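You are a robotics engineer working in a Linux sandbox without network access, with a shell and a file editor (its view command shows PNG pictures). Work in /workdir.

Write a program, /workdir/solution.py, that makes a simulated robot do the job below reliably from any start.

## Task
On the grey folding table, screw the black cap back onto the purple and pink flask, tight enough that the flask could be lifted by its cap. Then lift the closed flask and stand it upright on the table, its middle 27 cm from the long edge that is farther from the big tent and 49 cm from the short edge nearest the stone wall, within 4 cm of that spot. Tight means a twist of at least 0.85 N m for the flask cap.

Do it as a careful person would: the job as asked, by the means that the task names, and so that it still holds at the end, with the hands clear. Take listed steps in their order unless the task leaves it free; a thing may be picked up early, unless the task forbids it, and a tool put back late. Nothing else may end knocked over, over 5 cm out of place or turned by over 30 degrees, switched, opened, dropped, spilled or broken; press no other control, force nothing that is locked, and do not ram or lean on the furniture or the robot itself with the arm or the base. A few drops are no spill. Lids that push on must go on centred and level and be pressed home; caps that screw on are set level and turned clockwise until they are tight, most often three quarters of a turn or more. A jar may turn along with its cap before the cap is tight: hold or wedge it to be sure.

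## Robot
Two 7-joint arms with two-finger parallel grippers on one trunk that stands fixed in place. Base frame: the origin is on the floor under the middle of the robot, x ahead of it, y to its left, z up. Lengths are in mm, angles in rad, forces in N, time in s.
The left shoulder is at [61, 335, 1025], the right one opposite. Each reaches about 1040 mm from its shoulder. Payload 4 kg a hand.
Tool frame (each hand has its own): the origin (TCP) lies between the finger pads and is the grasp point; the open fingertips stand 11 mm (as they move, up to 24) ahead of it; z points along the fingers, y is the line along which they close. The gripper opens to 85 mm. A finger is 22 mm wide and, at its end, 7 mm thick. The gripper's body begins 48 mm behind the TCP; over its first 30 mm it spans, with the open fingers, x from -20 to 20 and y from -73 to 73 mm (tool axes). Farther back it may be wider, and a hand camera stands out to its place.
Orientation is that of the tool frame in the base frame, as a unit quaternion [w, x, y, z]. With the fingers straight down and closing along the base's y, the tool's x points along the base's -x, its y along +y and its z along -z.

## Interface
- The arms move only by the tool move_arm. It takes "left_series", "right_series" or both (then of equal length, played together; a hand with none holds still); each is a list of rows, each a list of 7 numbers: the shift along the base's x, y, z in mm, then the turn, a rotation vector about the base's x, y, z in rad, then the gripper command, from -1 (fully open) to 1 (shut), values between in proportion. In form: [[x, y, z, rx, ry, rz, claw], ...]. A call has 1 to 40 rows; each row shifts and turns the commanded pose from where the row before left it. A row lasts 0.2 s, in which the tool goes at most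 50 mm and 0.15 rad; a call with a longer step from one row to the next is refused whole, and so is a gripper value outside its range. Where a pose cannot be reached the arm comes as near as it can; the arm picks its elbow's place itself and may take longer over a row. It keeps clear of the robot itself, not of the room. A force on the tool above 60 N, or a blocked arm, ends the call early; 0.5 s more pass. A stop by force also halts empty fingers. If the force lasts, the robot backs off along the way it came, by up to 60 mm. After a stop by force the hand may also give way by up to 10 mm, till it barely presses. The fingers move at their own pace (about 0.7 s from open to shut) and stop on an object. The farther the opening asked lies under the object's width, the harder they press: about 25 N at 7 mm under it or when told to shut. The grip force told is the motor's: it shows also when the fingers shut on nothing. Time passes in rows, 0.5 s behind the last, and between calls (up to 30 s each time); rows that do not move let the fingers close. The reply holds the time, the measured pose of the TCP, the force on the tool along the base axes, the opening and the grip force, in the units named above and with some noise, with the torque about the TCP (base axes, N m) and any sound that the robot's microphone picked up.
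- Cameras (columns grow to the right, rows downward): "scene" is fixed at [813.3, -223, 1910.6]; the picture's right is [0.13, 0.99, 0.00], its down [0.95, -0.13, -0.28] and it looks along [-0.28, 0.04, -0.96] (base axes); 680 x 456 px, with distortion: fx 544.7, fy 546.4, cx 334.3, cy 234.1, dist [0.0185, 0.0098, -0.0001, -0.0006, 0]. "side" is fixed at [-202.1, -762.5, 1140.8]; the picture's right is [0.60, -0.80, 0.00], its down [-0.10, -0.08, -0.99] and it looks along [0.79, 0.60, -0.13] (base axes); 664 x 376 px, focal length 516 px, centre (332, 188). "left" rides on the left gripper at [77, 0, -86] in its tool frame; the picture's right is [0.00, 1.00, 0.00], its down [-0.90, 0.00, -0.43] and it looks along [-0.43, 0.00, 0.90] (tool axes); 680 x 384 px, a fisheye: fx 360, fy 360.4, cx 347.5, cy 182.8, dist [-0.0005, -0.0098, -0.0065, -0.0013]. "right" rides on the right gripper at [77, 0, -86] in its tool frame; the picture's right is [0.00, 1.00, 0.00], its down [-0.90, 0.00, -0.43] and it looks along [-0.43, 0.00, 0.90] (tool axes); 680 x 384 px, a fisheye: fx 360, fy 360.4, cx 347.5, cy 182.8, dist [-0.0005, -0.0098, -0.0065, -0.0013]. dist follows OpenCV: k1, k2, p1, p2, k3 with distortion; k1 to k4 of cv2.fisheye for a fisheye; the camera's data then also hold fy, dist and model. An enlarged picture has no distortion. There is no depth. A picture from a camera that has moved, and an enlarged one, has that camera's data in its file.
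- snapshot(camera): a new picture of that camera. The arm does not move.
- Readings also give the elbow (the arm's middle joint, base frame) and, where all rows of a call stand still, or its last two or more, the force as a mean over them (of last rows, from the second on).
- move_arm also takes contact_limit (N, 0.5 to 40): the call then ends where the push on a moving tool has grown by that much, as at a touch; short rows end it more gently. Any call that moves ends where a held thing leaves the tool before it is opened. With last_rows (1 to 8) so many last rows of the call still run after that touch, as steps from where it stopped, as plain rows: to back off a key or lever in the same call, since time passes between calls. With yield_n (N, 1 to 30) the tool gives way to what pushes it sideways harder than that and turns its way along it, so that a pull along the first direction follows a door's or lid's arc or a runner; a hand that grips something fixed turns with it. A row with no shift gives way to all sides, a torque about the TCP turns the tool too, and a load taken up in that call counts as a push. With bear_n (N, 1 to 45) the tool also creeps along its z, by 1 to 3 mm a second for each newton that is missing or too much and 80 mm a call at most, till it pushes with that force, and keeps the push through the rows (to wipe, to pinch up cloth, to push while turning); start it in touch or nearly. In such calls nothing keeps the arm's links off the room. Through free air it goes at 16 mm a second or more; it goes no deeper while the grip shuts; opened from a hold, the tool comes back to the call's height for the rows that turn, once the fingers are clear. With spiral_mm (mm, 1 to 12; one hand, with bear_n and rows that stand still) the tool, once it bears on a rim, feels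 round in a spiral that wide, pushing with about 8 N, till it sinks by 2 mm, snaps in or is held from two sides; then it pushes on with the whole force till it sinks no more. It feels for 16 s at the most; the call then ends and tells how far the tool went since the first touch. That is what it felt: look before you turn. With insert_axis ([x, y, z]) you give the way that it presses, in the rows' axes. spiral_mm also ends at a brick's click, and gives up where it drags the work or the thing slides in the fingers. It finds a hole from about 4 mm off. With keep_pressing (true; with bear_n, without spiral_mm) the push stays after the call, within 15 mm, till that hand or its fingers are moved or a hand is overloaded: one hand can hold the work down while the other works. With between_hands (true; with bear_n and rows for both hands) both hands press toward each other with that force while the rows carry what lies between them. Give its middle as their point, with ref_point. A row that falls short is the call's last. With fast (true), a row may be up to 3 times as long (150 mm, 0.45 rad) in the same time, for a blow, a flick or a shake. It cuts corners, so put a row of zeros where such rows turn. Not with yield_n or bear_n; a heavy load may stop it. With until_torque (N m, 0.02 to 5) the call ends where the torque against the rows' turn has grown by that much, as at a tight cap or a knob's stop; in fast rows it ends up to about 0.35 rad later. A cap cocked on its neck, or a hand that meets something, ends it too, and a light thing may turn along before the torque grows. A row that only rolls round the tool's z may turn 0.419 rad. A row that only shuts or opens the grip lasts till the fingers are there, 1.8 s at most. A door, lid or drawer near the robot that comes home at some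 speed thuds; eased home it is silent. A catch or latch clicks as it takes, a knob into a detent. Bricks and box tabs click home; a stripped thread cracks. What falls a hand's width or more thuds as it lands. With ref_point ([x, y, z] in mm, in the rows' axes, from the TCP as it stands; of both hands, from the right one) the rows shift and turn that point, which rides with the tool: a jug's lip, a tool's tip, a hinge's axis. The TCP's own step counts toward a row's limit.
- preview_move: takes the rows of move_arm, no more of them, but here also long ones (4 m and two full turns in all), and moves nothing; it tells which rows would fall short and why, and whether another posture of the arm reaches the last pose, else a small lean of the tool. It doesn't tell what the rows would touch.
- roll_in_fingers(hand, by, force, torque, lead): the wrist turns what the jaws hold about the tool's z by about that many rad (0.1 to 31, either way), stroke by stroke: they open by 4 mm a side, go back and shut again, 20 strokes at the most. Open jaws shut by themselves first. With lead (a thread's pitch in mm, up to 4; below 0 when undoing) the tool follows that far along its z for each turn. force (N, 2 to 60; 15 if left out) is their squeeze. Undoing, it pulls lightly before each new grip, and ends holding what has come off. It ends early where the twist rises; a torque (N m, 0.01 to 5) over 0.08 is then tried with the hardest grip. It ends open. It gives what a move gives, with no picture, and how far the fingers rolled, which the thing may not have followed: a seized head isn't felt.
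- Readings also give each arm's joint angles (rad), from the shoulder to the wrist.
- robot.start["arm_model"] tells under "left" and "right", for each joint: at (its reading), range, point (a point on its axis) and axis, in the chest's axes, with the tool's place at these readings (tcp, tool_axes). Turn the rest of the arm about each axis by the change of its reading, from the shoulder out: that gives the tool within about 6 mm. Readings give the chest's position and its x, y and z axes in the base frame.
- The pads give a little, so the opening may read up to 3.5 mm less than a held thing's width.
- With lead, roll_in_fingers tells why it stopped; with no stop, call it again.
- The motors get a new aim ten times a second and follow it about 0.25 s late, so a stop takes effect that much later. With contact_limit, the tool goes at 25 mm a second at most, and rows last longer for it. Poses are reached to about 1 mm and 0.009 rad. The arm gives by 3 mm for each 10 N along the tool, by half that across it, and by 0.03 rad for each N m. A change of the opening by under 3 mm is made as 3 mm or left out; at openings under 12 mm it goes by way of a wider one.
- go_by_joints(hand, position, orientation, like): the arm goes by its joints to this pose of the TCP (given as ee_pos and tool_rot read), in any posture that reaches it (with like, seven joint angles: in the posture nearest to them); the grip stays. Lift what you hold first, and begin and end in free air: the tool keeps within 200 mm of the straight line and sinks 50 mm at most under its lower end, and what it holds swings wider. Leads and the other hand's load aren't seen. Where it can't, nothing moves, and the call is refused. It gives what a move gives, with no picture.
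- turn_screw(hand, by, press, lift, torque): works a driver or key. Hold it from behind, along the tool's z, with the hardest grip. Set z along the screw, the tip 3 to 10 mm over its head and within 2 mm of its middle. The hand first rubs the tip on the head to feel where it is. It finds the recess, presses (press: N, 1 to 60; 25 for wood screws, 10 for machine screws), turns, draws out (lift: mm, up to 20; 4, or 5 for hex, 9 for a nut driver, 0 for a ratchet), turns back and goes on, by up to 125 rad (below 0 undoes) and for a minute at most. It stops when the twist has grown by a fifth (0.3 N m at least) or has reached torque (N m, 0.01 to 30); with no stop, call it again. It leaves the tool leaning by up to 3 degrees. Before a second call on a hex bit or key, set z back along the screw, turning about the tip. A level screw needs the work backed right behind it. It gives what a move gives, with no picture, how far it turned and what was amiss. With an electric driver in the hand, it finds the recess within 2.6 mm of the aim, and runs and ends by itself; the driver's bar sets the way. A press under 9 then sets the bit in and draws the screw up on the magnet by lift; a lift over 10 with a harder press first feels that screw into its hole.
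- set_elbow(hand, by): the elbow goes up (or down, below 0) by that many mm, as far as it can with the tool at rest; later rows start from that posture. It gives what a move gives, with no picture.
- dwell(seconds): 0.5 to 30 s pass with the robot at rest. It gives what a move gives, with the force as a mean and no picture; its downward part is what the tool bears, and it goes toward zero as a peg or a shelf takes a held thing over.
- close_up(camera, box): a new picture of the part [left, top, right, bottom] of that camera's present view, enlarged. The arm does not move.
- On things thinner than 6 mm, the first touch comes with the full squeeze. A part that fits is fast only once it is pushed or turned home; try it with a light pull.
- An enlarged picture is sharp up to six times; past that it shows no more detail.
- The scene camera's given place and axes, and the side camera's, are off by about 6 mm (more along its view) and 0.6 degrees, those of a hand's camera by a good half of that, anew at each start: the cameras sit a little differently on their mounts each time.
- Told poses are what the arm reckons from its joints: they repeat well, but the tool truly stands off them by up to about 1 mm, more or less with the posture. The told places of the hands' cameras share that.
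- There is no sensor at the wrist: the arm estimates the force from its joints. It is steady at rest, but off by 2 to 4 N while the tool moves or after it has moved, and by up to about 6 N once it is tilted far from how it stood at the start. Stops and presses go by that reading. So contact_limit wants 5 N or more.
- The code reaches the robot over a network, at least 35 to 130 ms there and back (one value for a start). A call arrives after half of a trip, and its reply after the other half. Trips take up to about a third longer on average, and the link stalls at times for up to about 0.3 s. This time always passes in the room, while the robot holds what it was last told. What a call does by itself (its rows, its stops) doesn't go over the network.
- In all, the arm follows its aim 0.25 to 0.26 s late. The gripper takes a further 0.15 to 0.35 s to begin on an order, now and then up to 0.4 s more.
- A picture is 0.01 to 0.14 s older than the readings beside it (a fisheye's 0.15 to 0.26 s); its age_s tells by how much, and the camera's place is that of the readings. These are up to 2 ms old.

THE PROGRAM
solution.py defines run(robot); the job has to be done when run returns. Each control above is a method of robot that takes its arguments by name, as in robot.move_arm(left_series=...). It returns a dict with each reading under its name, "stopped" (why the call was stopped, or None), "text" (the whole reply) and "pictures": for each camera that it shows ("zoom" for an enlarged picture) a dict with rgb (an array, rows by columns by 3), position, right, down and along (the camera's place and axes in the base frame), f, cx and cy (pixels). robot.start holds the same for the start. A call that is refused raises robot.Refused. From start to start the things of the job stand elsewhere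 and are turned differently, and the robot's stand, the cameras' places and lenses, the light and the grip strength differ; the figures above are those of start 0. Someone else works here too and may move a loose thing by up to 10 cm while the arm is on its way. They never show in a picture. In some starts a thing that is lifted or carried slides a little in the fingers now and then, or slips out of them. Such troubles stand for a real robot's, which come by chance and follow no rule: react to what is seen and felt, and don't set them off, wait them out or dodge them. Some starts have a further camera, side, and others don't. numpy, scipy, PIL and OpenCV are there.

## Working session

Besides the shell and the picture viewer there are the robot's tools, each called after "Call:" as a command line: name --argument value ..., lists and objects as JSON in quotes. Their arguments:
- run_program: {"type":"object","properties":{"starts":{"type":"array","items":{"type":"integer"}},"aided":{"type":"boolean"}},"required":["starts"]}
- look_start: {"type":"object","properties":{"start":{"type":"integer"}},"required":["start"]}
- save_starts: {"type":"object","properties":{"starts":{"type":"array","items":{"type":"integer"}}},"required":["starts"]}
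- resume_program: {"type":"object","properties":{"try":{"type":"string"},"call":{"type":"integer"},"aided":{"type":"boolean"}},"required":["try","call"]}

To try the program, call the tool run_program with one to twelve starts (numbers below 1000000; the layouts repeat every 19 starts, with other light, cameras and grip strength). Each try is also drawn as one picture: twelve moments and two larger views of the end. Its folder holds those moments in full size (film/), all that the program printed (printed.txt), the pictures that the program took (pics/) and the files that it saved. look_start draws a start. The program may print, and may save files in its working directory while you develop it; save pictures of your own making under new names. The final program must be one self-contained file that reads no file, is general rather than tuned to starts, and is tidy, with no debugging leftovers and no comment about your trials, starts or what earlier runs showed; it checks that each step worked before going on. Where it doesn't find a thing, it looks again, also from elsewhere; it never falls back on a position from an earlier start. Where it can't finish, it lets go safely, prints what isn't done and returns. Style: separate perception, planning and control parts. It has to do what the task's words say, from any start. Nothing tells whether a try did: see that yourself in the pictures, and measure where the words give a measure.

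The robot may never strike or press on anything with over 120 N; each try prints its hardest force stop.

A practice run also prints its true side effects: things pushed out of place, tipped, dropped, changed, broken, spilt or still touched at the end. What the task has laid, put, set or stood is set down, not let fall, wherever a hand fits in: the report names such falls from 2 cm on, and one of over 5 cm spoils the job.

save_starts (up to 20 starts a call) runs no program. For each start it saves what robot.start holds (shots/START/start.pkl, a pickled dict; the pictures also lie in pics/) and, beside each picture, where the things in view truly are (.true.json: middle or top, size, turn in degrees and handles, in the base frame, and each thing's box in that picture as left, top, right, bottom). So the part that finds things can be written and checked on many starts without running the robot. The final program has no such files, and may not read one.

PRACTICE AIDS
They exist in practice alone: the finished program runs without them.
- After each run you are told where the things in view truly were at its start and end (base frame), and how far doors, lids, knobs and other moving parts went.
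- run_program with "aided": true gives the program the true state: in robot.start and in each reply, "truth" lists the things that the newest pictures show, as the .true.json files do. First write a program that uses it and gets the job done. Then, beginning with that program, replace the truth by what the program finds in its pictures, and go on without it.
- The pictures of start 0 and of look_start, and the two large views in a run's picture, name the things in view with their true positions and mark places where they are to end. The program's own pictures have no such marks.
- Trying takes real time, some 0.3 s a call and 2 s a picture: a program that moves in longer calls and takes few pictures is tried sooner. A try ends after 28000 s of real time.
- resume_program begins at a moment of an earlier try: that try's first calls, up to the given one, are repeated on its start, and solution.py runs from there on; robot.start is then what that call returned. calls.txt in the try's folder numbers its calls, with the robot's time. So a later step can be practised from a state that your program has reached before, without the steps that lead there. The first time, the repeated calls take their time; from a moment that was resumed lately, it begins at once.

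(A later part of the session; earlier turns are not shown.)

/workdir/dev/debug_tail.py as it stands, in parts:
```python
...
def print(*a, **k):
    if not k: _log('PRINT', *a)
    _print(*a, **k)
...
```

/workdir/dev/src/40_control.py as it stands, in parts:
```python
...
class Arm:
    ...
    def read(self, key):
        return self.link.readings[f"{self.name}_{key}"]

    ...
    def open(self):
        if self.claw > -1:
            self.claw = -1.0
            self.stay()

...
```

```bash
cd /workdir/runs; sed -n '/> mouth/,$p' 012_start26/log.txt | cut -c1-230 | head -70; cat 012_start26/*.txt | grep -i -v "^#\|^   >" | tail -30 | cut -c1-300
```

```text
   > mouth [656.28 103.34 937.  ] (18.73896939148903, 70, 72)
#56 t=91.7 move_arm l [676.7  303.2  872.6    0.15  -0.  ] F [-1.8, 0.3, 0.7] Mz 0.03 op 85.1 q7 -0.236  [([655.0, 104.0, 828.0], -20.0, 0), ([669.0, 299.0, 747.0], -178.0, 0)]
#58 close_up left [233, 26, 458, 251] [([655.0, 104.0, 829.0], -20.0, 0), ([669.0, 299.0, 747.0], -178.0, 0)]
   > cap Cap(middle=array([679.56, 298.59, 730.5 ]), yaw=-3.1080240256828984, tilt=0.0, roll=0.0) [32.59 -0.21 -0.22 14.05 13.54 23.97] 0.7
#59 t=95.4 move_arm l [679.7  298.3  808.4    0.03  -0.  ] F [-0.8, -0.2, 0.3] Mz 0.08 op 85.1 q7 -0.143  [([655.0, 104.0, 829.0], -21.0, 0), ([669.0, 299.0, 747.0], -178.0, 0)]
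#61 close_up left [197, 31, 495, 330] [([655.0, 104.0, 829.0], -21.0, 0), ([669.0, 299.0, 747.0], -178.0, 0)]
   > cap Cap(middle=array([679.4 , 298.84, 730.5 ]), yaw=-3.1014691053918164, tilt=0.0, roll=0.0) [38.36  7.41  6.6  14.5  15.57 23.72] 0.72
#62 t=98.9 move_arm l [679.9  299.   761.6    0.03   0.  ] F [-0.4, -0.2, 0.8] Mz 0.17 op 85.1 q7 -0.152  [([655.0, 104.0, 828.0], -21.0, 0), ([669.0, 299.0, 747.0], -178.0, 0)]
#63 t=100.6 move_arm l [678.4  299.3  743.4    0.03  -0.  ] F [-1.4, -0.4, 0.4] Mz 0.03 op 85.1 q7 -0.147 {'contact_limit': 10} [([655.0, 104.0, 828.0], -21.0, 0), ([669.0, 299.0, 747.0], -178.0, 0)]
#64 t=102.9 move_arm l [678.9  299.1  743.8    0.03  -0.  ] F [-2.1, -0.4, 0.8] Mz 0.08 op 49.5 q7 -0.147  [([655.0, 104.0, 828.0], -21.0, 0), ([669.0, 299.0, 747.0], -178.0, 0)]
#66 close_up left [212, 107, 482, 377] [([655.0, 104.0, 828.0], -21.0, 0), ([669.0, 299.0, 747.0], -178.0, 0)]
   > held 0 -0.20000000000004903 0.2596228
#67 t=108.6 move_arm l [656.3 103.7 976.6   2.2  -0. ] F [-0.7, 0.6, -0.8] Mz 0.08 op 49.5 q7 -2.436  [([656.0, 104.0, 828.0], -21.0, 0), ([661.0, 96.0, 980.0], -53.0, 0)]
#68 t=111.5 move_arm l [656.1 104.  946.7   2.2  -0. ] F [-1.8, 0.8, 5.1] Mz 0.17 op 49.5 q7 -2.424 {'contact_limit': 7} [([656.0, 104.0, 828.0], -21.0, 0), ([661.0, 97.0, 950.0], -53.0, 0)]
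#69 t=113.5 move_arm l [656.2 103.9 946.7   2.2  -0. ] F [-0.4, 0.1, -0.3] Mz 0.16 op 85.1 q7 -2.424  [([656.0, 104.0, 829.0], -21.0, 0), ([661.0, 97.0, 950.0], -53.0, 0)]
#70 t=114.2 move_arm l [656.4  103.7  942.3    2.2    0.01] F [-1.2, 0.1, 0.7] Mz 0.12 op 85.1 q7 -2.426 {'contact_limit': 10} [([656.0, 104.0, 828.0], -21.0, 0), ([661.0, 97.0, 950.0], -53.0, 0)]
#71 t=116.5 move_arm l [656.4 103.7 942.6   2.2   0. ] F [-1.1, 0.3, 1.1] Mz 0.08 op 49.5 q7 -2.426  [([656.0, 104.0, 829.0], -21.0, 0), ([661.0, 97.0, 950.0], -53.0, 0)]
#73 t=126.2 move_arm l [656.7  103.5  939.8   -2.25   0.01] F [-2.7, -0.5, 0.5] Mz -0.27 op 49.5 q7 1.709 {'bear_n': 8, 'until_torque': 0.4} [([656.0, 104.0, 829.0], -25.0, 0), ([662.0, 111.0, 947.0], 52.0, 0)] stopped in row 39 (
   > twist [-0.5  -0.31] 4.447397280040657 [656.7 103.6 939.8]
#75 t=128.0 move_arm l [656.9  104.1  939.8   -2.33   0.01] F [-2.4, -0.8, 0.7] Mz 0.86 op 49.5 q7 1.789  [([656.0, 104.0, 829.0], -27.0, 0), ([663.0, 111.0, 947.0], 47.0, 0)]
   > twist [0.8  1.02] 4.528854826117181 [656.8 104.1 939.8]
#77 t=129.8 move_arm l [656.7  103.6  939.7   -2.41   0.01] F [-2.3, -0.1, 0.6] Mz 1.02 op 49.5 q7 1.861  [([656.0, 104.0, 829.0], -29.0, 0), ([663.0, 110.0, 947.0], 43.0, 0)]
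   > twist [0.98 1.26] 4.606840134661119 [656.8 103.6 939.7]
#79 t=131.6 move_arm l [657.   103.8  939.8   -2.44   0.01] F [-2.3, -1.9, 0.6] Mz 1.17 op 49.5 q7 1.894  [([656.0, 104.0, 829.0], -29.0, 0), ([664.0, 110.0, 947.0], 41.0, 0)]
   > twist [1.1  1.33] 4.64100529283928 [656.9 103.7 939.7]
#81 t=133.4 move_arm l [656.8  103.6  939.7   -2.47   0.01] F [-2.1, -1.2, 0.6] Mz 1.11 op 49.5 q7 1.916  [([656.0, 104.0, 829.0], -29.0, 0), ([663.0, 110.0, 947.0], 40.0, 0)]
   > twist [1.02 1.39] 4.666293856027883 [656.8 103.6 939.7]
#83 t=135.2 move_arm l [656.9  103.6  939.8   -2.49   0.01] F [-0.8, -0.8, 0.3] Mz 1.14 op 49.5 q7 1.943  [([656.0, 103.0, 828.0], -30.0, 0), ([664.0, 109.0, 947.0], 39.0, 0)]
   > twist [1.02 1.39] 4.693487647879593 [656.9 103.5 939.8]
#85 t=137.0 move_arm l [657.2  103.6  939.8   -2.53   0.01] F [-0.9, -1.2, 0.1] Mz 1.18 op 49.5 q7 1.977  [([656.0, 103.0, 828.0], -30.0, 0), ([664.0, 109.0, 947.0], 38.0, 0)]
   > twist [1.07 1.46] 4.729548947901167 [657.2 103.6 939.9]
#87 t=139.4 move_arm l [657.1  103.6  939.8   -2.57   0.01] F [-0.3, 1.1, 0.0] Mz -0.03 op 85.1 q7 2.012  [([655.0, 103.0, 828.0], -28.0, 0), ([662.0, 109.0, 947.0], 40.0, 0)]
   > released [1.17 1.12] 4.729548947901167
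#89 t=146.8 move_arm l [ 559.7  400.3 1100.6    0.3    0.6] F [0.1, 0.5, 1.4] Mz 0.1 op 85.1 q7 -0.375  [([655.0, 103.0, 828.0], -28.0, 0), ([662.0, 109.0, 947.0], 40.0, 0)]
#90 t=148.3 move_arm r [652.5  100.7  818.2    0.89   1.47] F [1.2, 1.5, -0.5] Mz -0.49 op 85.1 q7 0.452  [([655.0, 103.0, 828.0], -28.0, 0), ([662.0, 109.0, 947.0], 40.0, 0)]
#91 t=151.3 move_arm r [552.9  -23.4  834.7    0.89   1.47] F [1.4, 1.3, 1.9] Mz -0.32 op 85.1 q7 0.59  [([655.0, 103.0, 828.0], -28.0, 0), ([662.0, 109.0, 947.0], 40.0, 0)]
#93 snapshot right  [([655.0, 103.0, 828.0], -28.0, 0), ([662.0, 109.0, 947.0], 40.0, 0)]
   > flask [651.91 101.78 720.  ] [1.   0.98 0.98]
#94 preview right every row is in reach
#95 preview right every row is in reach
#96 preview right every row is in reach
#97 preview right every row is in reach
#98 t=154.4 move_arm r [605.4   44.2  825.5    0.9    1.47] F [1.8, 1.4, -1.2] Mz -0.59 op 85.1 q7 0.504  [([655.0, 103.0, 828.0], -28.0, 0), ([662.0, 109.0, 947.0], 40.0, 0)]
#100 snapshot right  [([655.0, 103.0, 828.0], -28.0, 0), ([662.0, 109.0, 947.0], 40.0, 0)]
   > flask [651.31  99.89 720.  ] [1.   0.96 0.82]
#101 t=157.7 move_arm r [650.7   99.8  818.     0.91   1.48] F [1.3, -0.1, -0.5] Mz -0.34 op 85.1 q7 0.431  [([655.0, 103.0, 828.0], -28.0, 0), ([662.0, 109.0, 947.0], 40.0, 0)]
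#102 t=159.5 move_arm r [651.3   99.7  818.1    0.9    1.48] F [0.2, 0.3, -0.1] Mz -0.59 op 73.3 q7 0.431  [([655.0, 103.0, 828.0], -27.0, 0), ([662.0, 110.0, 947.0], 41.0, 0)]
#103 t=161.7 move_arm r [650.7   99.9  875.5    0.9    1.47] F [0.3, -0.2, -6.0] Mz -0.45 op 73.3 q7 0.426  [([655.0, 104.0, 886.0], -28.0, 0), ([662.0, 110.0, 1005.0], 40.0, 0)]
#104 t=165.4 move_arm r [743.7  249.4  844.4    0.9    1.47] F [4.1, 0.3, -7.2] Mz -0.13 op 73.3 q7 0.295  [([748.0, 253.0, 855.0], -27.0, 0), ([755.0, 260.0, 974.0], 41.0, 0)]
#105 t=167.9 move_arm r [744.6  249.5  817.9    0.9    1.47] F [-0.7, 1.1, -3.8] Mz -0.66 op 73.3 q7 0.279 {'contact_limit': 6} [([748.0, 253.0, 829.0], -27.0, 0), ([756.0, 259.0, 947.0], 41.0, 0)] stopped in row 10 (right hand): 
#106 t=170.1 move_arm r [744.4  249.5  816.9    0.9    1.47] F [1.6, 0.9, 0.1] Mz -0.31 op 85.1 q7 0.278  [([748.0, 253.0, 828.0], -27.0, 0), ([755.0, 259.0, 947.0], 41.0, 0)]
#107 t=173.0 move_arm r [645.3  124.3  833.4    0.9    1.47] F [1.3, 1.5, -0.6] Mz -0.49 op 85.1 q7 0.44  [([748.0, 253.0, 828.0], -27.0, 0), ([755.0, 259.0, 947.0], 41.0, 0)]
#109 snapshot right  [([748.0, 253.0, 828.0], -27.0, 0), ([755.0, 259.0, 947.0], 41.0, 0)]
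   > flask [745.09 252.36 720.  ] [1.   0.98 0.99]
#110 t=179.2 move_arm r [ 558.6 -380.1 1120.2    0.5    1. ] F [1.6, -0.4, -1.1] Mz -0.27 op 85.1 q7 0.007  [([748.0, 253.0, 828.0], -27.0, 0), ([755.0, 259.0, 947.0], 41.0, 0)]
PRINT Done: the cap is tight and the flask stands on its spot.
PRINT clock 179.2
85 137.0 s move_arm
86 138.0 s dwell
87 139.4 s move_arm
88 140.4 s dwell
89 146.8 s move_arm
90 148.3 s move_arm
91 151.3 s move_arm
92 152.3 s dwell
93 152.4 s snapshot
94 152.5 s preview_move
95 152.5 s preview_move
96 152.6 s preview_move
97 152.6 s preview_move
98 154.4 s move_arm
99 155.4 s dwell
100 155.5 s snapshot
101 157.7 s move_arm
102 159.5 s move_arm
103 161.7 s move_arm
104 165.4 s move_arm
105 167.9 s move_arm
106 170.1 s move_arm
107 173.0 s move_arm
108 174.1 s dwell
109 174.1 s snapshot
110 179.2 s move_arm
PRINT Done: the cap is tight and the flask stands on its spot.
PRINT clock 179.2
Done: the cap is tight and the flask stands on its spot.
clock 179.2
```

```bash
cd /workdir/dev; cat > tw.py <<'E'
import re,sys,ast
for run in sys.argv[1:]:
    L=open(f'/workdir/runs/{run}/log.txt').read().split('\n')
    out=[]
    for i,l in enumerate(L):
        if '> twist' in l or '> released' in l:
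            m=re.search(r'\[\(\[.*\)\]',L[i-1])
            t=ast.literal_eval(m.group(0)) if m else None
            tw=re.search(r'\[(.*?)\]',l).group(1).split()
            out.append(('R' if 'released' in l else '')+f"{float(tw[0]):.2f}/{float(tw[1]):.2f}"+(f" f{t[0][1]:.0f} d{(t[1][1]-t[0][1])%360:.0f}" if t and len(t)>1 else ''))
    print(run,' | '.join(out))
E
python tw.py 012_start20 012_start25 012_start26; grep -n "move_arm r" /workdir/runs/012_start20/log.txt | cut -c1-220 | head -14; grep "move_arm r" /workdir/runs/012_start25/log.txt | cut -c1-220 | head -14
```

```text
012_start20 -0.58/-0.24 f-138 d196 | 0.72/1.00 f-140 d193 | 0.84/0.93 f-141 d190 | 0.52/0.74 f-147 d190 | 0.10/0.47 f-154 d189 | 0.93/1.15 f-159 d189 | 0.97/1.14 f-161 d188 | 0.80/0.97 f-163 d187 | 0.65/0.66 f-168 d187 | 0.25/0.25 f-175 d186 | 0.66/0.79 f178 d187 | 0.90/0.95 f172 d187 | 0.63/0.64 f168 d186 | 0.34/0.15 f160 d187 | 0.39/0.35 f153 d187 | R0.44/0.26 f154 d187 | -0.14/-0.45 f153 d186 | 1.03/1.03 f148 d186 | 0.91/0.87 f145 d186 | 0.71/0.81 f140 d186 | 0.40/0.14 f132 d187 | 0.65/0.30 f126 d186 | 0.83/0.85 f120 d186 | 0.71/0.90 f114 d186 | 0.45/0.30 f108 d185 | 0.82/0.73 f101 d186 | 1.11/0.95 f96 d185 | 0.85/0.79 f92 d186 | 0.63/0.41 f86 d186 | 0.48/0.16 f79 d185 | 0.85/0.82 f73 d186 | 1.12/0.87 f68 d186 | 1.03/0.80 f64 d186 | 0.55/0.42 f59 d186 | 0.22/-0.22 f51 d186 | 1.06/0.96 f46 d186 | 1.04/0.70 f46 d186 | 0.80/0.46 f45 d186 | 0.89/0.80 f38 d186 | 0.69/0.36 f33 d185 | 0.16/-0.15 f25 d186 | 0.98/0.77 f20 d186 | 1.09/0.92 f20 d185 | 1.03/0.54 f20 d186 | 1.19/1.05 f19 d185 | 1.20/0.96 f17 d186 | 1.11/0.94 f15 d185 | 0.88/0.82 f12 d185 | 0.62/0.33 f6 d185 | 0.48/0.06 f-1 d185 | R0.49/0.21 f-1 d186 | -0.09/-0.17 f-2 d185 | 1.07/0.92 f-7 d186 | 0.91/0.65 f-10 d185 | 1.02/0.97 f-17 d186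 | 0.69/0.67 f-21 d185 | 0.52/0.68 f-28 d186 | 1.38/1.16 f-33 d185 | R1.22/1.01 f-31 d185
012_start25 -0.35/-0.46 f-32 d91 | 0.85/0.80 f-34 d88 | 0.91/0.74 f-35 d84 | 0.64/0.59 f-41 d84 | 0.13/0.24 f-49 d84 | 1.19/0.89 f-54 d84 | 1.17/1.04 f-55 d82 | 0.78/0.78 f-57 d82 | 0.90/0.71 f-64 d82 | 0.41/0.55 f-71 d82 | 0.02/0.22 f-77 d82 | 1.12/0.84 f-83 d82 | 0.75/0.63 f-87 d82 | 0.51/0.36 f-94 d82 | 0.26/0.11 f-102 d82 | 1.01/0.96 f-107 d82 | R1.17/1.08 f-106 d82 | -0.14/-0.16 f-106 d82 | 0.94/1.01 f-110 d81 | 0.74/0.99 f-115 d82 | 0.46/0.49 f-120 d81 | 0.06/0.32 f-128 d82 | 0.88/1.15 f-133 d82 | 0.76/1.27 f-135 d82 | 0.57/0.89 f-135 d82 | 0.80/1.01 f-135 d81 | 0.59/0.69 f-135 d82 | 0.64/0.90 f-139 d82 | 0.50/0.77 f-146 d82 | 0.22/0.21 f-153 d82 | 1.03/1.06 f-158 d81 | 1.01/1.14 f-161 d82 | 0.90/1.02 f-163 d82 | 0.54/0.84 f-167 d81 | 0.30/0.33 f-175 d82 | 0.23/0.35 f178 d82 | 0.84/1.15 f173 d81 | 0.60/0.60 f169 d81 | 0.36/0.54 f161 d82 | -0.08/0.16 f154 d81 | 0.93/1.00 f149 d81 | 0.99/0.96 f145 d81 | 0.79/1.14 f141 d81 | 0.67/0.66 f136 d82 | 0.03/0.13 f128 d82 | 0.77/0.91 f123 d82 | 0.41/0.18 f101 d81 | R0.62/0.17 f102 d81 | -0.37/-0.28 f101 d81 | 0.81/0.91 f96 d81 | 0.36/0.57 f91 d81 | 0.42/0.55 f83 d81 | 0.23/0.09 f76 d81 | 0.98/1.00 f71 d80 | 0.81/0.76 f67 d80 | 0.38/0.40 f60 d81 | 0.17/-0.04 f52 d81 | 0.53/0.57 f47 d81 | 0.71/0.73 f40 d80 | 0.38/0.41 f33 d80 | 0.04/0.23 f25 d81 | 0.88/0.95 f20 d80 | 0.68/0.81 f15 d80 | 0.46/0.39 f8 d80 | 0.09/0.02 f0 d80 | 0.89/0.92 f-5 d80 | 0.66/0.82 f-55 d81 | R0.80/1.21 f-53 d81 | -0.03/-0.02 f-55 d81 | 1.07/1.23 f-59 d81 | 0.93/1.01 f-60 d81 | 0.89/0.69 f-64 d80 | 0.56/0.70 f-71 d81 | 0.17/-0.07 f-78 d80 | 0.98/1.00 f-83 d80 | 0.88/0.86 f-87 d80 | 0.77/0.91 f-93 d81 | 0.47/0.61 f-99 d81 | 0.35/0.38 f-106 d81 | 0.94/0.99 f-111 d80 | 0.99/1.04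 f-115 d80 | 0.92/0.88 f-119 d80 | 0.33/0.42 f-124 d80 | 0.68/0.48 f-131 d80 | 0.94/1.05 f-137 d80 | 0.67/0.83 f-141 d80 | 0.54/0.63 f-148 d80 | 0.18/0.05 f-156 d81 | 1.01/1.04 f-161 d80 | 0.87/0.89 f-164 d80 | 0.61/0.72 f-170 d80 | 0.23/0.17 f-177 d80 | 0.65/0.68 f176 d80 | 0.87/0.88 f170 d80 | 0.79/0.99 f164 d80 | 0.14/0.22 f159 d80 | 0.34/0.45 f152 d80 | 0.06/0.14 f150 d80 | 1.37/1.12 f145 d81 | R1.35/1.04 f147 d81
012_start26 -0.50/-0.31 f-25 d77 | 0.80/1.02 f-27 d74 | 0.98/1.26 f-29 d72 | 1.10/1.33 f-29 d70 | 1.02/1.39 f-29 d69 | 1.02/1.39 f-30 d69 | 1.07/1.46 f-30 d68 | R1.17/1.12 f-28 d68
17:#14 t=35.0 move_arm r [ 499.6  -156.1   833.8     0.9     1.47] F [1.1, -0.1, -0.2] Mz 0.18 op 85.3 q7 0.557  [([600.0, -26.0, 828.0], -139.0, 0), ([771.0, 0.0, 747.0], 180.0, 0)]
23:#20 t=38.0 move_arm r [552.3  -86.4  825.6    0.9    1.47] F [0.1, -1.9, 2.0] Mz 0.29 op 85.3 q7 0.511  [([600.0, -26.0, 828.0], -139.0, 0), ([771.0, 0.0, 747.0], 180.0, 0)]
26:#23 t=41.3 move_arm r [597.1  -29.   818.4    0.9    1.47] F [0.2, -1.0, 0.2] Mz 0.05 op 85.3 q7 0.443  [([600.0, -26.0, 828.0], -139.0, 0), ([771.0, 0.0, 747.0], 180.0, 0)]
27:#24 t=43.3 move_arm r [597.2  -29.9  818.3    0.9    1.47] F [-0.6, -1.0, 0.3] Mz -0.06 op 74.3 q7 0.443  [([600.0, -26.0, 828.0], -139.0, 0), ([771.0, 0.0, 747.0], 180.0, 0)]
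28:#25 t=44.9 move_arm r [597.4  -29.8  842.2    0.9    1.47] F [1.1, -0.9, -5.6] Mz 0.17 op 74.3 q7 0.426  [([601.0, -26.0, 853.0], -139.0, 1), ([771.0, 0.0, 747.0], 180.0, 0)]
29:#26 t=48.5 move_arm r [ 680.6  -279.9   843.2     0.9     1.47] F [1.2, -0.5, -4.8] Mz 0.03 op 74.3 q7 -0.201  [([684.0, -276.0, 853.0], -140.0, 0), ([771.0, 0.0, 747.0], 180.0, 0)]
30:#27 t=51.1 move_arm r [ 681.3  -279.    818.4     0.9     1.47] F [1.6, -0.2, -1.4] Mz 0.29 op 74.3 q7 -0.176 {'contact_limit': 6} [([684.0, -275.0, 829.0], -140.0, 0), ([771.0, 0.0, 747.0], 180.0, 0)] stopped in row 
31:#28 t=52.3 move_arm r [ 680.3  -279.4   818.3     0.9     1.47] F [1.2, 0.7, 0.0] Mz 0.17 op 85.3 q7 -0.176  [([684.0, -275.0, 828.0], -140.0, 0), ([771.0, 0.0, 747.0], 180.0, 0)]
32:#29 t=54.6 move_arm r [ 611.6  -365.5   829.5     0.9     1.47] F [1.0, 1.0, 0.9] Mz -0.05 op 85.3 q7 -0.192  [([684.0, -275.0, 828.0], -140.0, 0), ([771.0, 0.0, 747.0], 180.0, 0)]
33:#30 t=57.5 move_arm r [ 560.4 -380.  1120.6    0.5    1. ] F [0.1, -0.2, -0.2] Mz 0.36 op 85.3 q7 -1.335  [([684.0, -275.0, 828.0], -140.0, 0)]
68:#63 t=98.8 move_arm r [ 584.6  -401.8   834.      0.9     1.47] F [1.0, 0.5, 0.3] Mz -0.2 op 85.3 q7 -0.22  [([684.0, -275.0, 828.0], -140.0, 0), ([672.0, 300.0, 747.0], -176.0, 0)]
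74:#69 t=101.8 move_arm r [ 636.7  -335.    825.4     0.9     1.47] F [2.4, -0.7, -0.2] Mz 0.11 op 85.3 q7 -0.194  [([684.0, -275.0, 828.0], -140.0, 0), ([672.0, 300.0, 747.0], -176.0, 0)]
77:#72 t=105.0 move_arm r [ 681.1  -278.5   817.6     0.9     1.47] F [1.1, -0.1, -1.9] Mz 0.11 op 85.3 q7 -0.183  [([684.0, -275.0, 828.0], -140.0, 0), ([672.0, 300.0, 747.0], -176.0, 0)]
78:#73 t=106.9 move_arm r [ 681.1  -278.7   817.7     0.9     1.47] F [1.3, 0.4, -1.4] Mz 0.05 op 74.3 q7 -0.183  [([684.0, -275.0, 828.0], -140.0, 0), ([672.0, 300.0, 747.0], -176.0, 0)]
#34 t=62.8 move_arm r [ 462.9  -190.6   833.9     1.05    1.47] F [-0.8, 1.7, 4.0] Mz -0.22 op 85.3 q7 0.41  [([545.0, -42.0, 828.0], -26.0, 0), ([673.0, 298.0, 747.0], -177.0, 0)]
#40 t=66.5 move_arm r [ 506.6  -108.6   825.2     1.05    1.47] F [1.4, 1.4, 3.3] Mz 0.04 op 85.3 q7 0.445  [([545.0, -42.0, 828.0], -26.0, 0), ([673.0, 298.0, 747.0], -177.0, 0)]
#43 t=70.0 move_arm r [541.8  -44.3  818.     1.05   1.48] F [0.8, 1.3, 1.9] Mz 0.04 op 85.3 q7 0.445  [([545.0, -42.0, 828.0], -26.0, 0), ([673.0, 298.0, 747.0], -177.0, 0)]
#44 t=72.0 move_arm r [542.   -45.1  818.     1.05   1.48] F [0.7, 1.9, 5.9] Mz -0.14 op 74.5 q7 0.443  [([544.0, -41.0, 828.0], -26.0, 0), ([673.0, 298.0, 747.0], -177.0, 0)]
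#45 t=73.6 move_arm r [542.7  -45.8  843.1    1.05   1.46] F [1.5, 2.8, -3.7] Mz -0.01 op 74.5 q7 0.422  [([545.0, -42.0, 853.0], -26.0, 1), ([673.0, 298.0, 747.0], -177.0, 0)]
#46 t=76.8 move_arm r [649.5  100.8  842.6    0.9    1.47] F [-0.4, 1.7, -2.3] Mz -0.21 op 74.5 q7 0.429  [([652.0, 104.0, 853.0], -34.0, 0), ([673.0, 298.0, 747.0], -177.0, 0)]
#47 t=79.4 move_arm r [649.4  101.1  818.2    0.9    1.48] F [1.0, 1.8, 0.7] Mz -0.03 op 74.5 q7 0.436 {'contact_limit': 6} [([652.0, 105.0, 828.0], -34.0, 0), ([673.0, 298.0, 747.0], -177.0, 0)] stopped in row 9 (right 
#48 t=80.9 move_arm r [649.4  101.1  818.2    0.9    1.48] F [2.0, 1.8, 2.0] Mz 0.13 op 84.7 q7 0.436  [([652.0, 105.0, 828.0], -34.0, 0), ([673.0, 298.0, 747.0], -177.0, 0)]
#51 t=83.1 move_arm r [650.7  102.5  818.2    0.9    1.47] F [0.2, 2.1, 2.6] Mz -0.12 op 84.7 q7 0.435  [([652.0, 105.0, 828.0], -34.0, 0), ([673.0, 298.0, 747.0], -177.0, 0)]
#52 t=85.0 move_arm r [650.8  102.6  817.5    0.9    1.47] F [1.5, 1.7, 2.5] Mz 0.08 op 74.5 q7 0.436  [([652.0, 105.0, 828.0], -34.0, 0), ([673.0, 298.0, 747.0], -177.0, 0)]
#290 t=399.3 move_arm r [651.9  101.7  816.4    0.84   1.46] F [0.3, 1.9, 3.7] Mz -0.1 op 85.3 q7 0.494  [([652.0, 103.0, 828.0], 147.0, 0), ([646.0, 96.0, 947.0], -132.0, 0)]
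#291 t=402.4 move_arm r [546.1  -16.7  833.5    0.83   1.46] F [0.1, 2.8, 2.6] Mz -0.23 op 85.3 q7 0.634  [([652.0, 103.0, 828.0], 147.0, 0), ([646.0, 96.0, 947.0], -132.0, 0)]
#298 t=406.0 move_arm r [603.3   43.2  824.8    0.9    1.47] F [0.0, 1.7, 2.7] Mz -0.09 op 85.3 q7 0.485  [([652.0, 103.0, 828.0], 147.0, 0), ([646.0, 96.0, 947.0], -132.0, 0)]
#301 t=409.6 move_arm r [649.1  100.8  818.3    0.9    1.47] F [1.8, 2.0, 3.2] Mz 0.04 op 85.3 q7 0.421  [([652.0, 103.0, 828.0], 147.0, 0), ([646.0, 96.0, 947.0], -132.0, 0)]
```

```bash
cd /workdir/runs; ls -d */ | tr '\n' ' '; cat 012_start20/printed.txt | tail -5; ls 007_start15 008_start10 | head -40; grep -i "tw\|Mz" 008_start10/printed.txt | head -50 | cut -c1-200
```

```text
002_start14/ 003_start0/ 004_start15/ 005_start15/ 006_start15/ 007_start15/ 008_start10/ 008_start12/ 008_start16/ 009_start16/ 010_start10/ 011_start1/ 011_start11/ 011_start13/ 011_start14/ 011_start17/ 011_start18/ 011_start2/ 011_start3/ 011_start5/ 011_start6/ 011_start7/ 011_start9/ 012_start19/ 012_start20/ 012_start25/ 012_start26/ Done: the cap is tight and the flask stands on its spot.
clock 338.9
007_start15:
calls.txt
film
film.png
pics
printed.txt
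solution.py

008_start10:
calls.txt
film
film.png
pics
printed.txt
solution.py
```

```bash
cd /workdir/runs; sed -n '/> mouth/,/> twist/p' 012_start20/log.txt | cut -c1-260
```

```text
   > mouth [651.31 105.34 937.  ] (18.379988395962776, 72, 72)
#85 t=132.7 move_arm l [681.6  288.5  873.     0.15  -0.01] F [-1.3, 2.4, 1.2] Mz 0.31 op 85.3 q7 -0.234  [([652.0, 105.0, 828.0], -139.0, 0), ([672.0, 300.0, 747.0], -176.0, 0)]
#87 close_up left [234, 26, 458, 250] [([652.0, 105.0, 828.0], -139.0, 0), ([672.0, 300.0, 747.0], -176.0, 0)]
   > cap Cap(middle=array([680.79, 300.58, 730.5 ]), yaw=-3.0709506183390354, tilt=0.0, roll=0.0) [31.74 -0.64 -0.74 13.49 12.06 19.63] 0.71
#88 t=136.6 move_arm l [681.   301.2  807.6    0.07  -0.  ] F [0.4, 1.3, 2.2] Mz 0.23 op 85.3 q7 -0.138  [([652.0, 105.0, 828.0], -139.0, 0), ([672.0, 300.0, 747.0], -176.0, 0)]
#90 close_up left [198, 30, 498, 330] [([652.0, 105.0, 828.0], -139.0, 0), ([672.0, 300.0, 747.0], -176.0, 0)]
   > cap Cap(middle=array([681.07, 300.41, 730.5 ]), yaw=-3.089519523486341, tilt=0.0, roll=0.0) [32.05  5.43  7.31 13.59 12.56 17.47] 0.72
#91 t=140.2 move_arm l [680.8  299.5  761.9    0.07   0.01] F [-2.4, 1.6, 0.4] Mz 0.32 op 85.3 q7 -0.145  [([652.0, 105.0, 828.0], -139.0, 0), ([672.0, 300.0, 747.0], -176.0, 0)]
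#92 t=141.9 move_arm l [680.6  301.2  743.7    0.07  -0.  ] F [-0.4, 1.9, 1.7] Mz 0.33 op 85.3 q7 -0.14 {'contact_limit': 10} [([652.0, 105.0, 828.0], -139.0, 0), ([672.0, 300.0, 747.0], -176.0, 0)]
#93 t=144.1 move_arm l [680.5  301.1  743.8    0.07  -0.  ] F [-0.4, 1.9, 1.6] Mz 0.33 op 49.6 q7 -0.138  [([652.0, 105.0, 828.0], -139.0, 0), ([672.0, 300.0, 747.0], -175.0, 0)]
#95 close_up left [213, 106, 482, 376] [([652.0, 105.0, 828.0], -139.0, 0), ([672.0, 300.0, 747.0], -175.0, 0)]
   > held 0 0.4999999999999485 0.33352625
#96 t=149.8 move_arm l [652.2  103.3  976.1    2.19   0.  ] F [-0.1, 1.5, 1.7] Mz 0.12 op 49.6 q7 -2.417  [([652.0, 105.0, 828.0], -139.0, 0), ([658.0, 96.0, 980.0], -54.0, 0)]
#97 t=150.5 move_arm l [651.3  105.9  977.     2.2   -0.01] F [-0.7, -0.8, -0.9] Mz 0.04 op 49.6 q7 -2.416  [([652.0, 105.0, 828.0], -139.0, 0), ([657.0, 98.0, 981.0], -53.0, 0)]
#98 t=153.7 move_arm l [651.2 104.8 946.6   2.2   0. ] F [-2.9, 3.2, 0.7] Mz 0.31 op 49.6 q7 -2.409 {'contact_limit': 7} [([652.0, 105.0, 828.0], -139.0, 0), ([657.0, 97.0, 950.0], -53.0, 0)] stopped in row 12 (left hand): the force on the tool changed by as m
#99 t=155.2 move_arm l [651.2 104.8 946.6   2.2   0. ] F [-2.6, 2.9, 0.1] Mz 0.3 op 85.3 q7 -2.409  [([652.0, 105.0, 828.0], -139.0, 0), ([657.0, 97.0, 950.0], -53.0, 0)]
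#100 t=155.9 move_arm l [651.2 104.8 946.6   2.2   0. ] F [-2.6, 2.9, 0.0] Mz 0.3 op 85.3 q7 -2.409 {'contact_limit': 10} [([652.0, 105.0, 828.0], -139.0, 0), ([657.0, 97.0, 950.0], -53.0, 0)]
#101 t=158.2 move_arm l [650.7 105.3 946.7   2.2  -0. ] F [-1.7, 1.9, -0.8] Mz 0.16 op 49.6 q7 -2.407  [([652.0, 104.0, 829.0], -139.0, 0), ([657.0, 97.0, 950.0], -53.0, 0)]
#103 t=168.4 move_arm l [650.7  104.   943.9   -2.14   0.  ] F [0.1, 2.7, 0.8] Mz -0.55 op 49.6 q7 1.613 {'bear_n': 8, 'until_torque': 0.4} [([651.0, 105.0, 828.0], -138.0, 0), ([656.0, 113.0, 947.0], 58.0, 0)] stopped in row 38 (left hand): the torque grew by
   > twist [-0.58 -0.24] 4.346303255769671 [650.6 104.  943.9]
```

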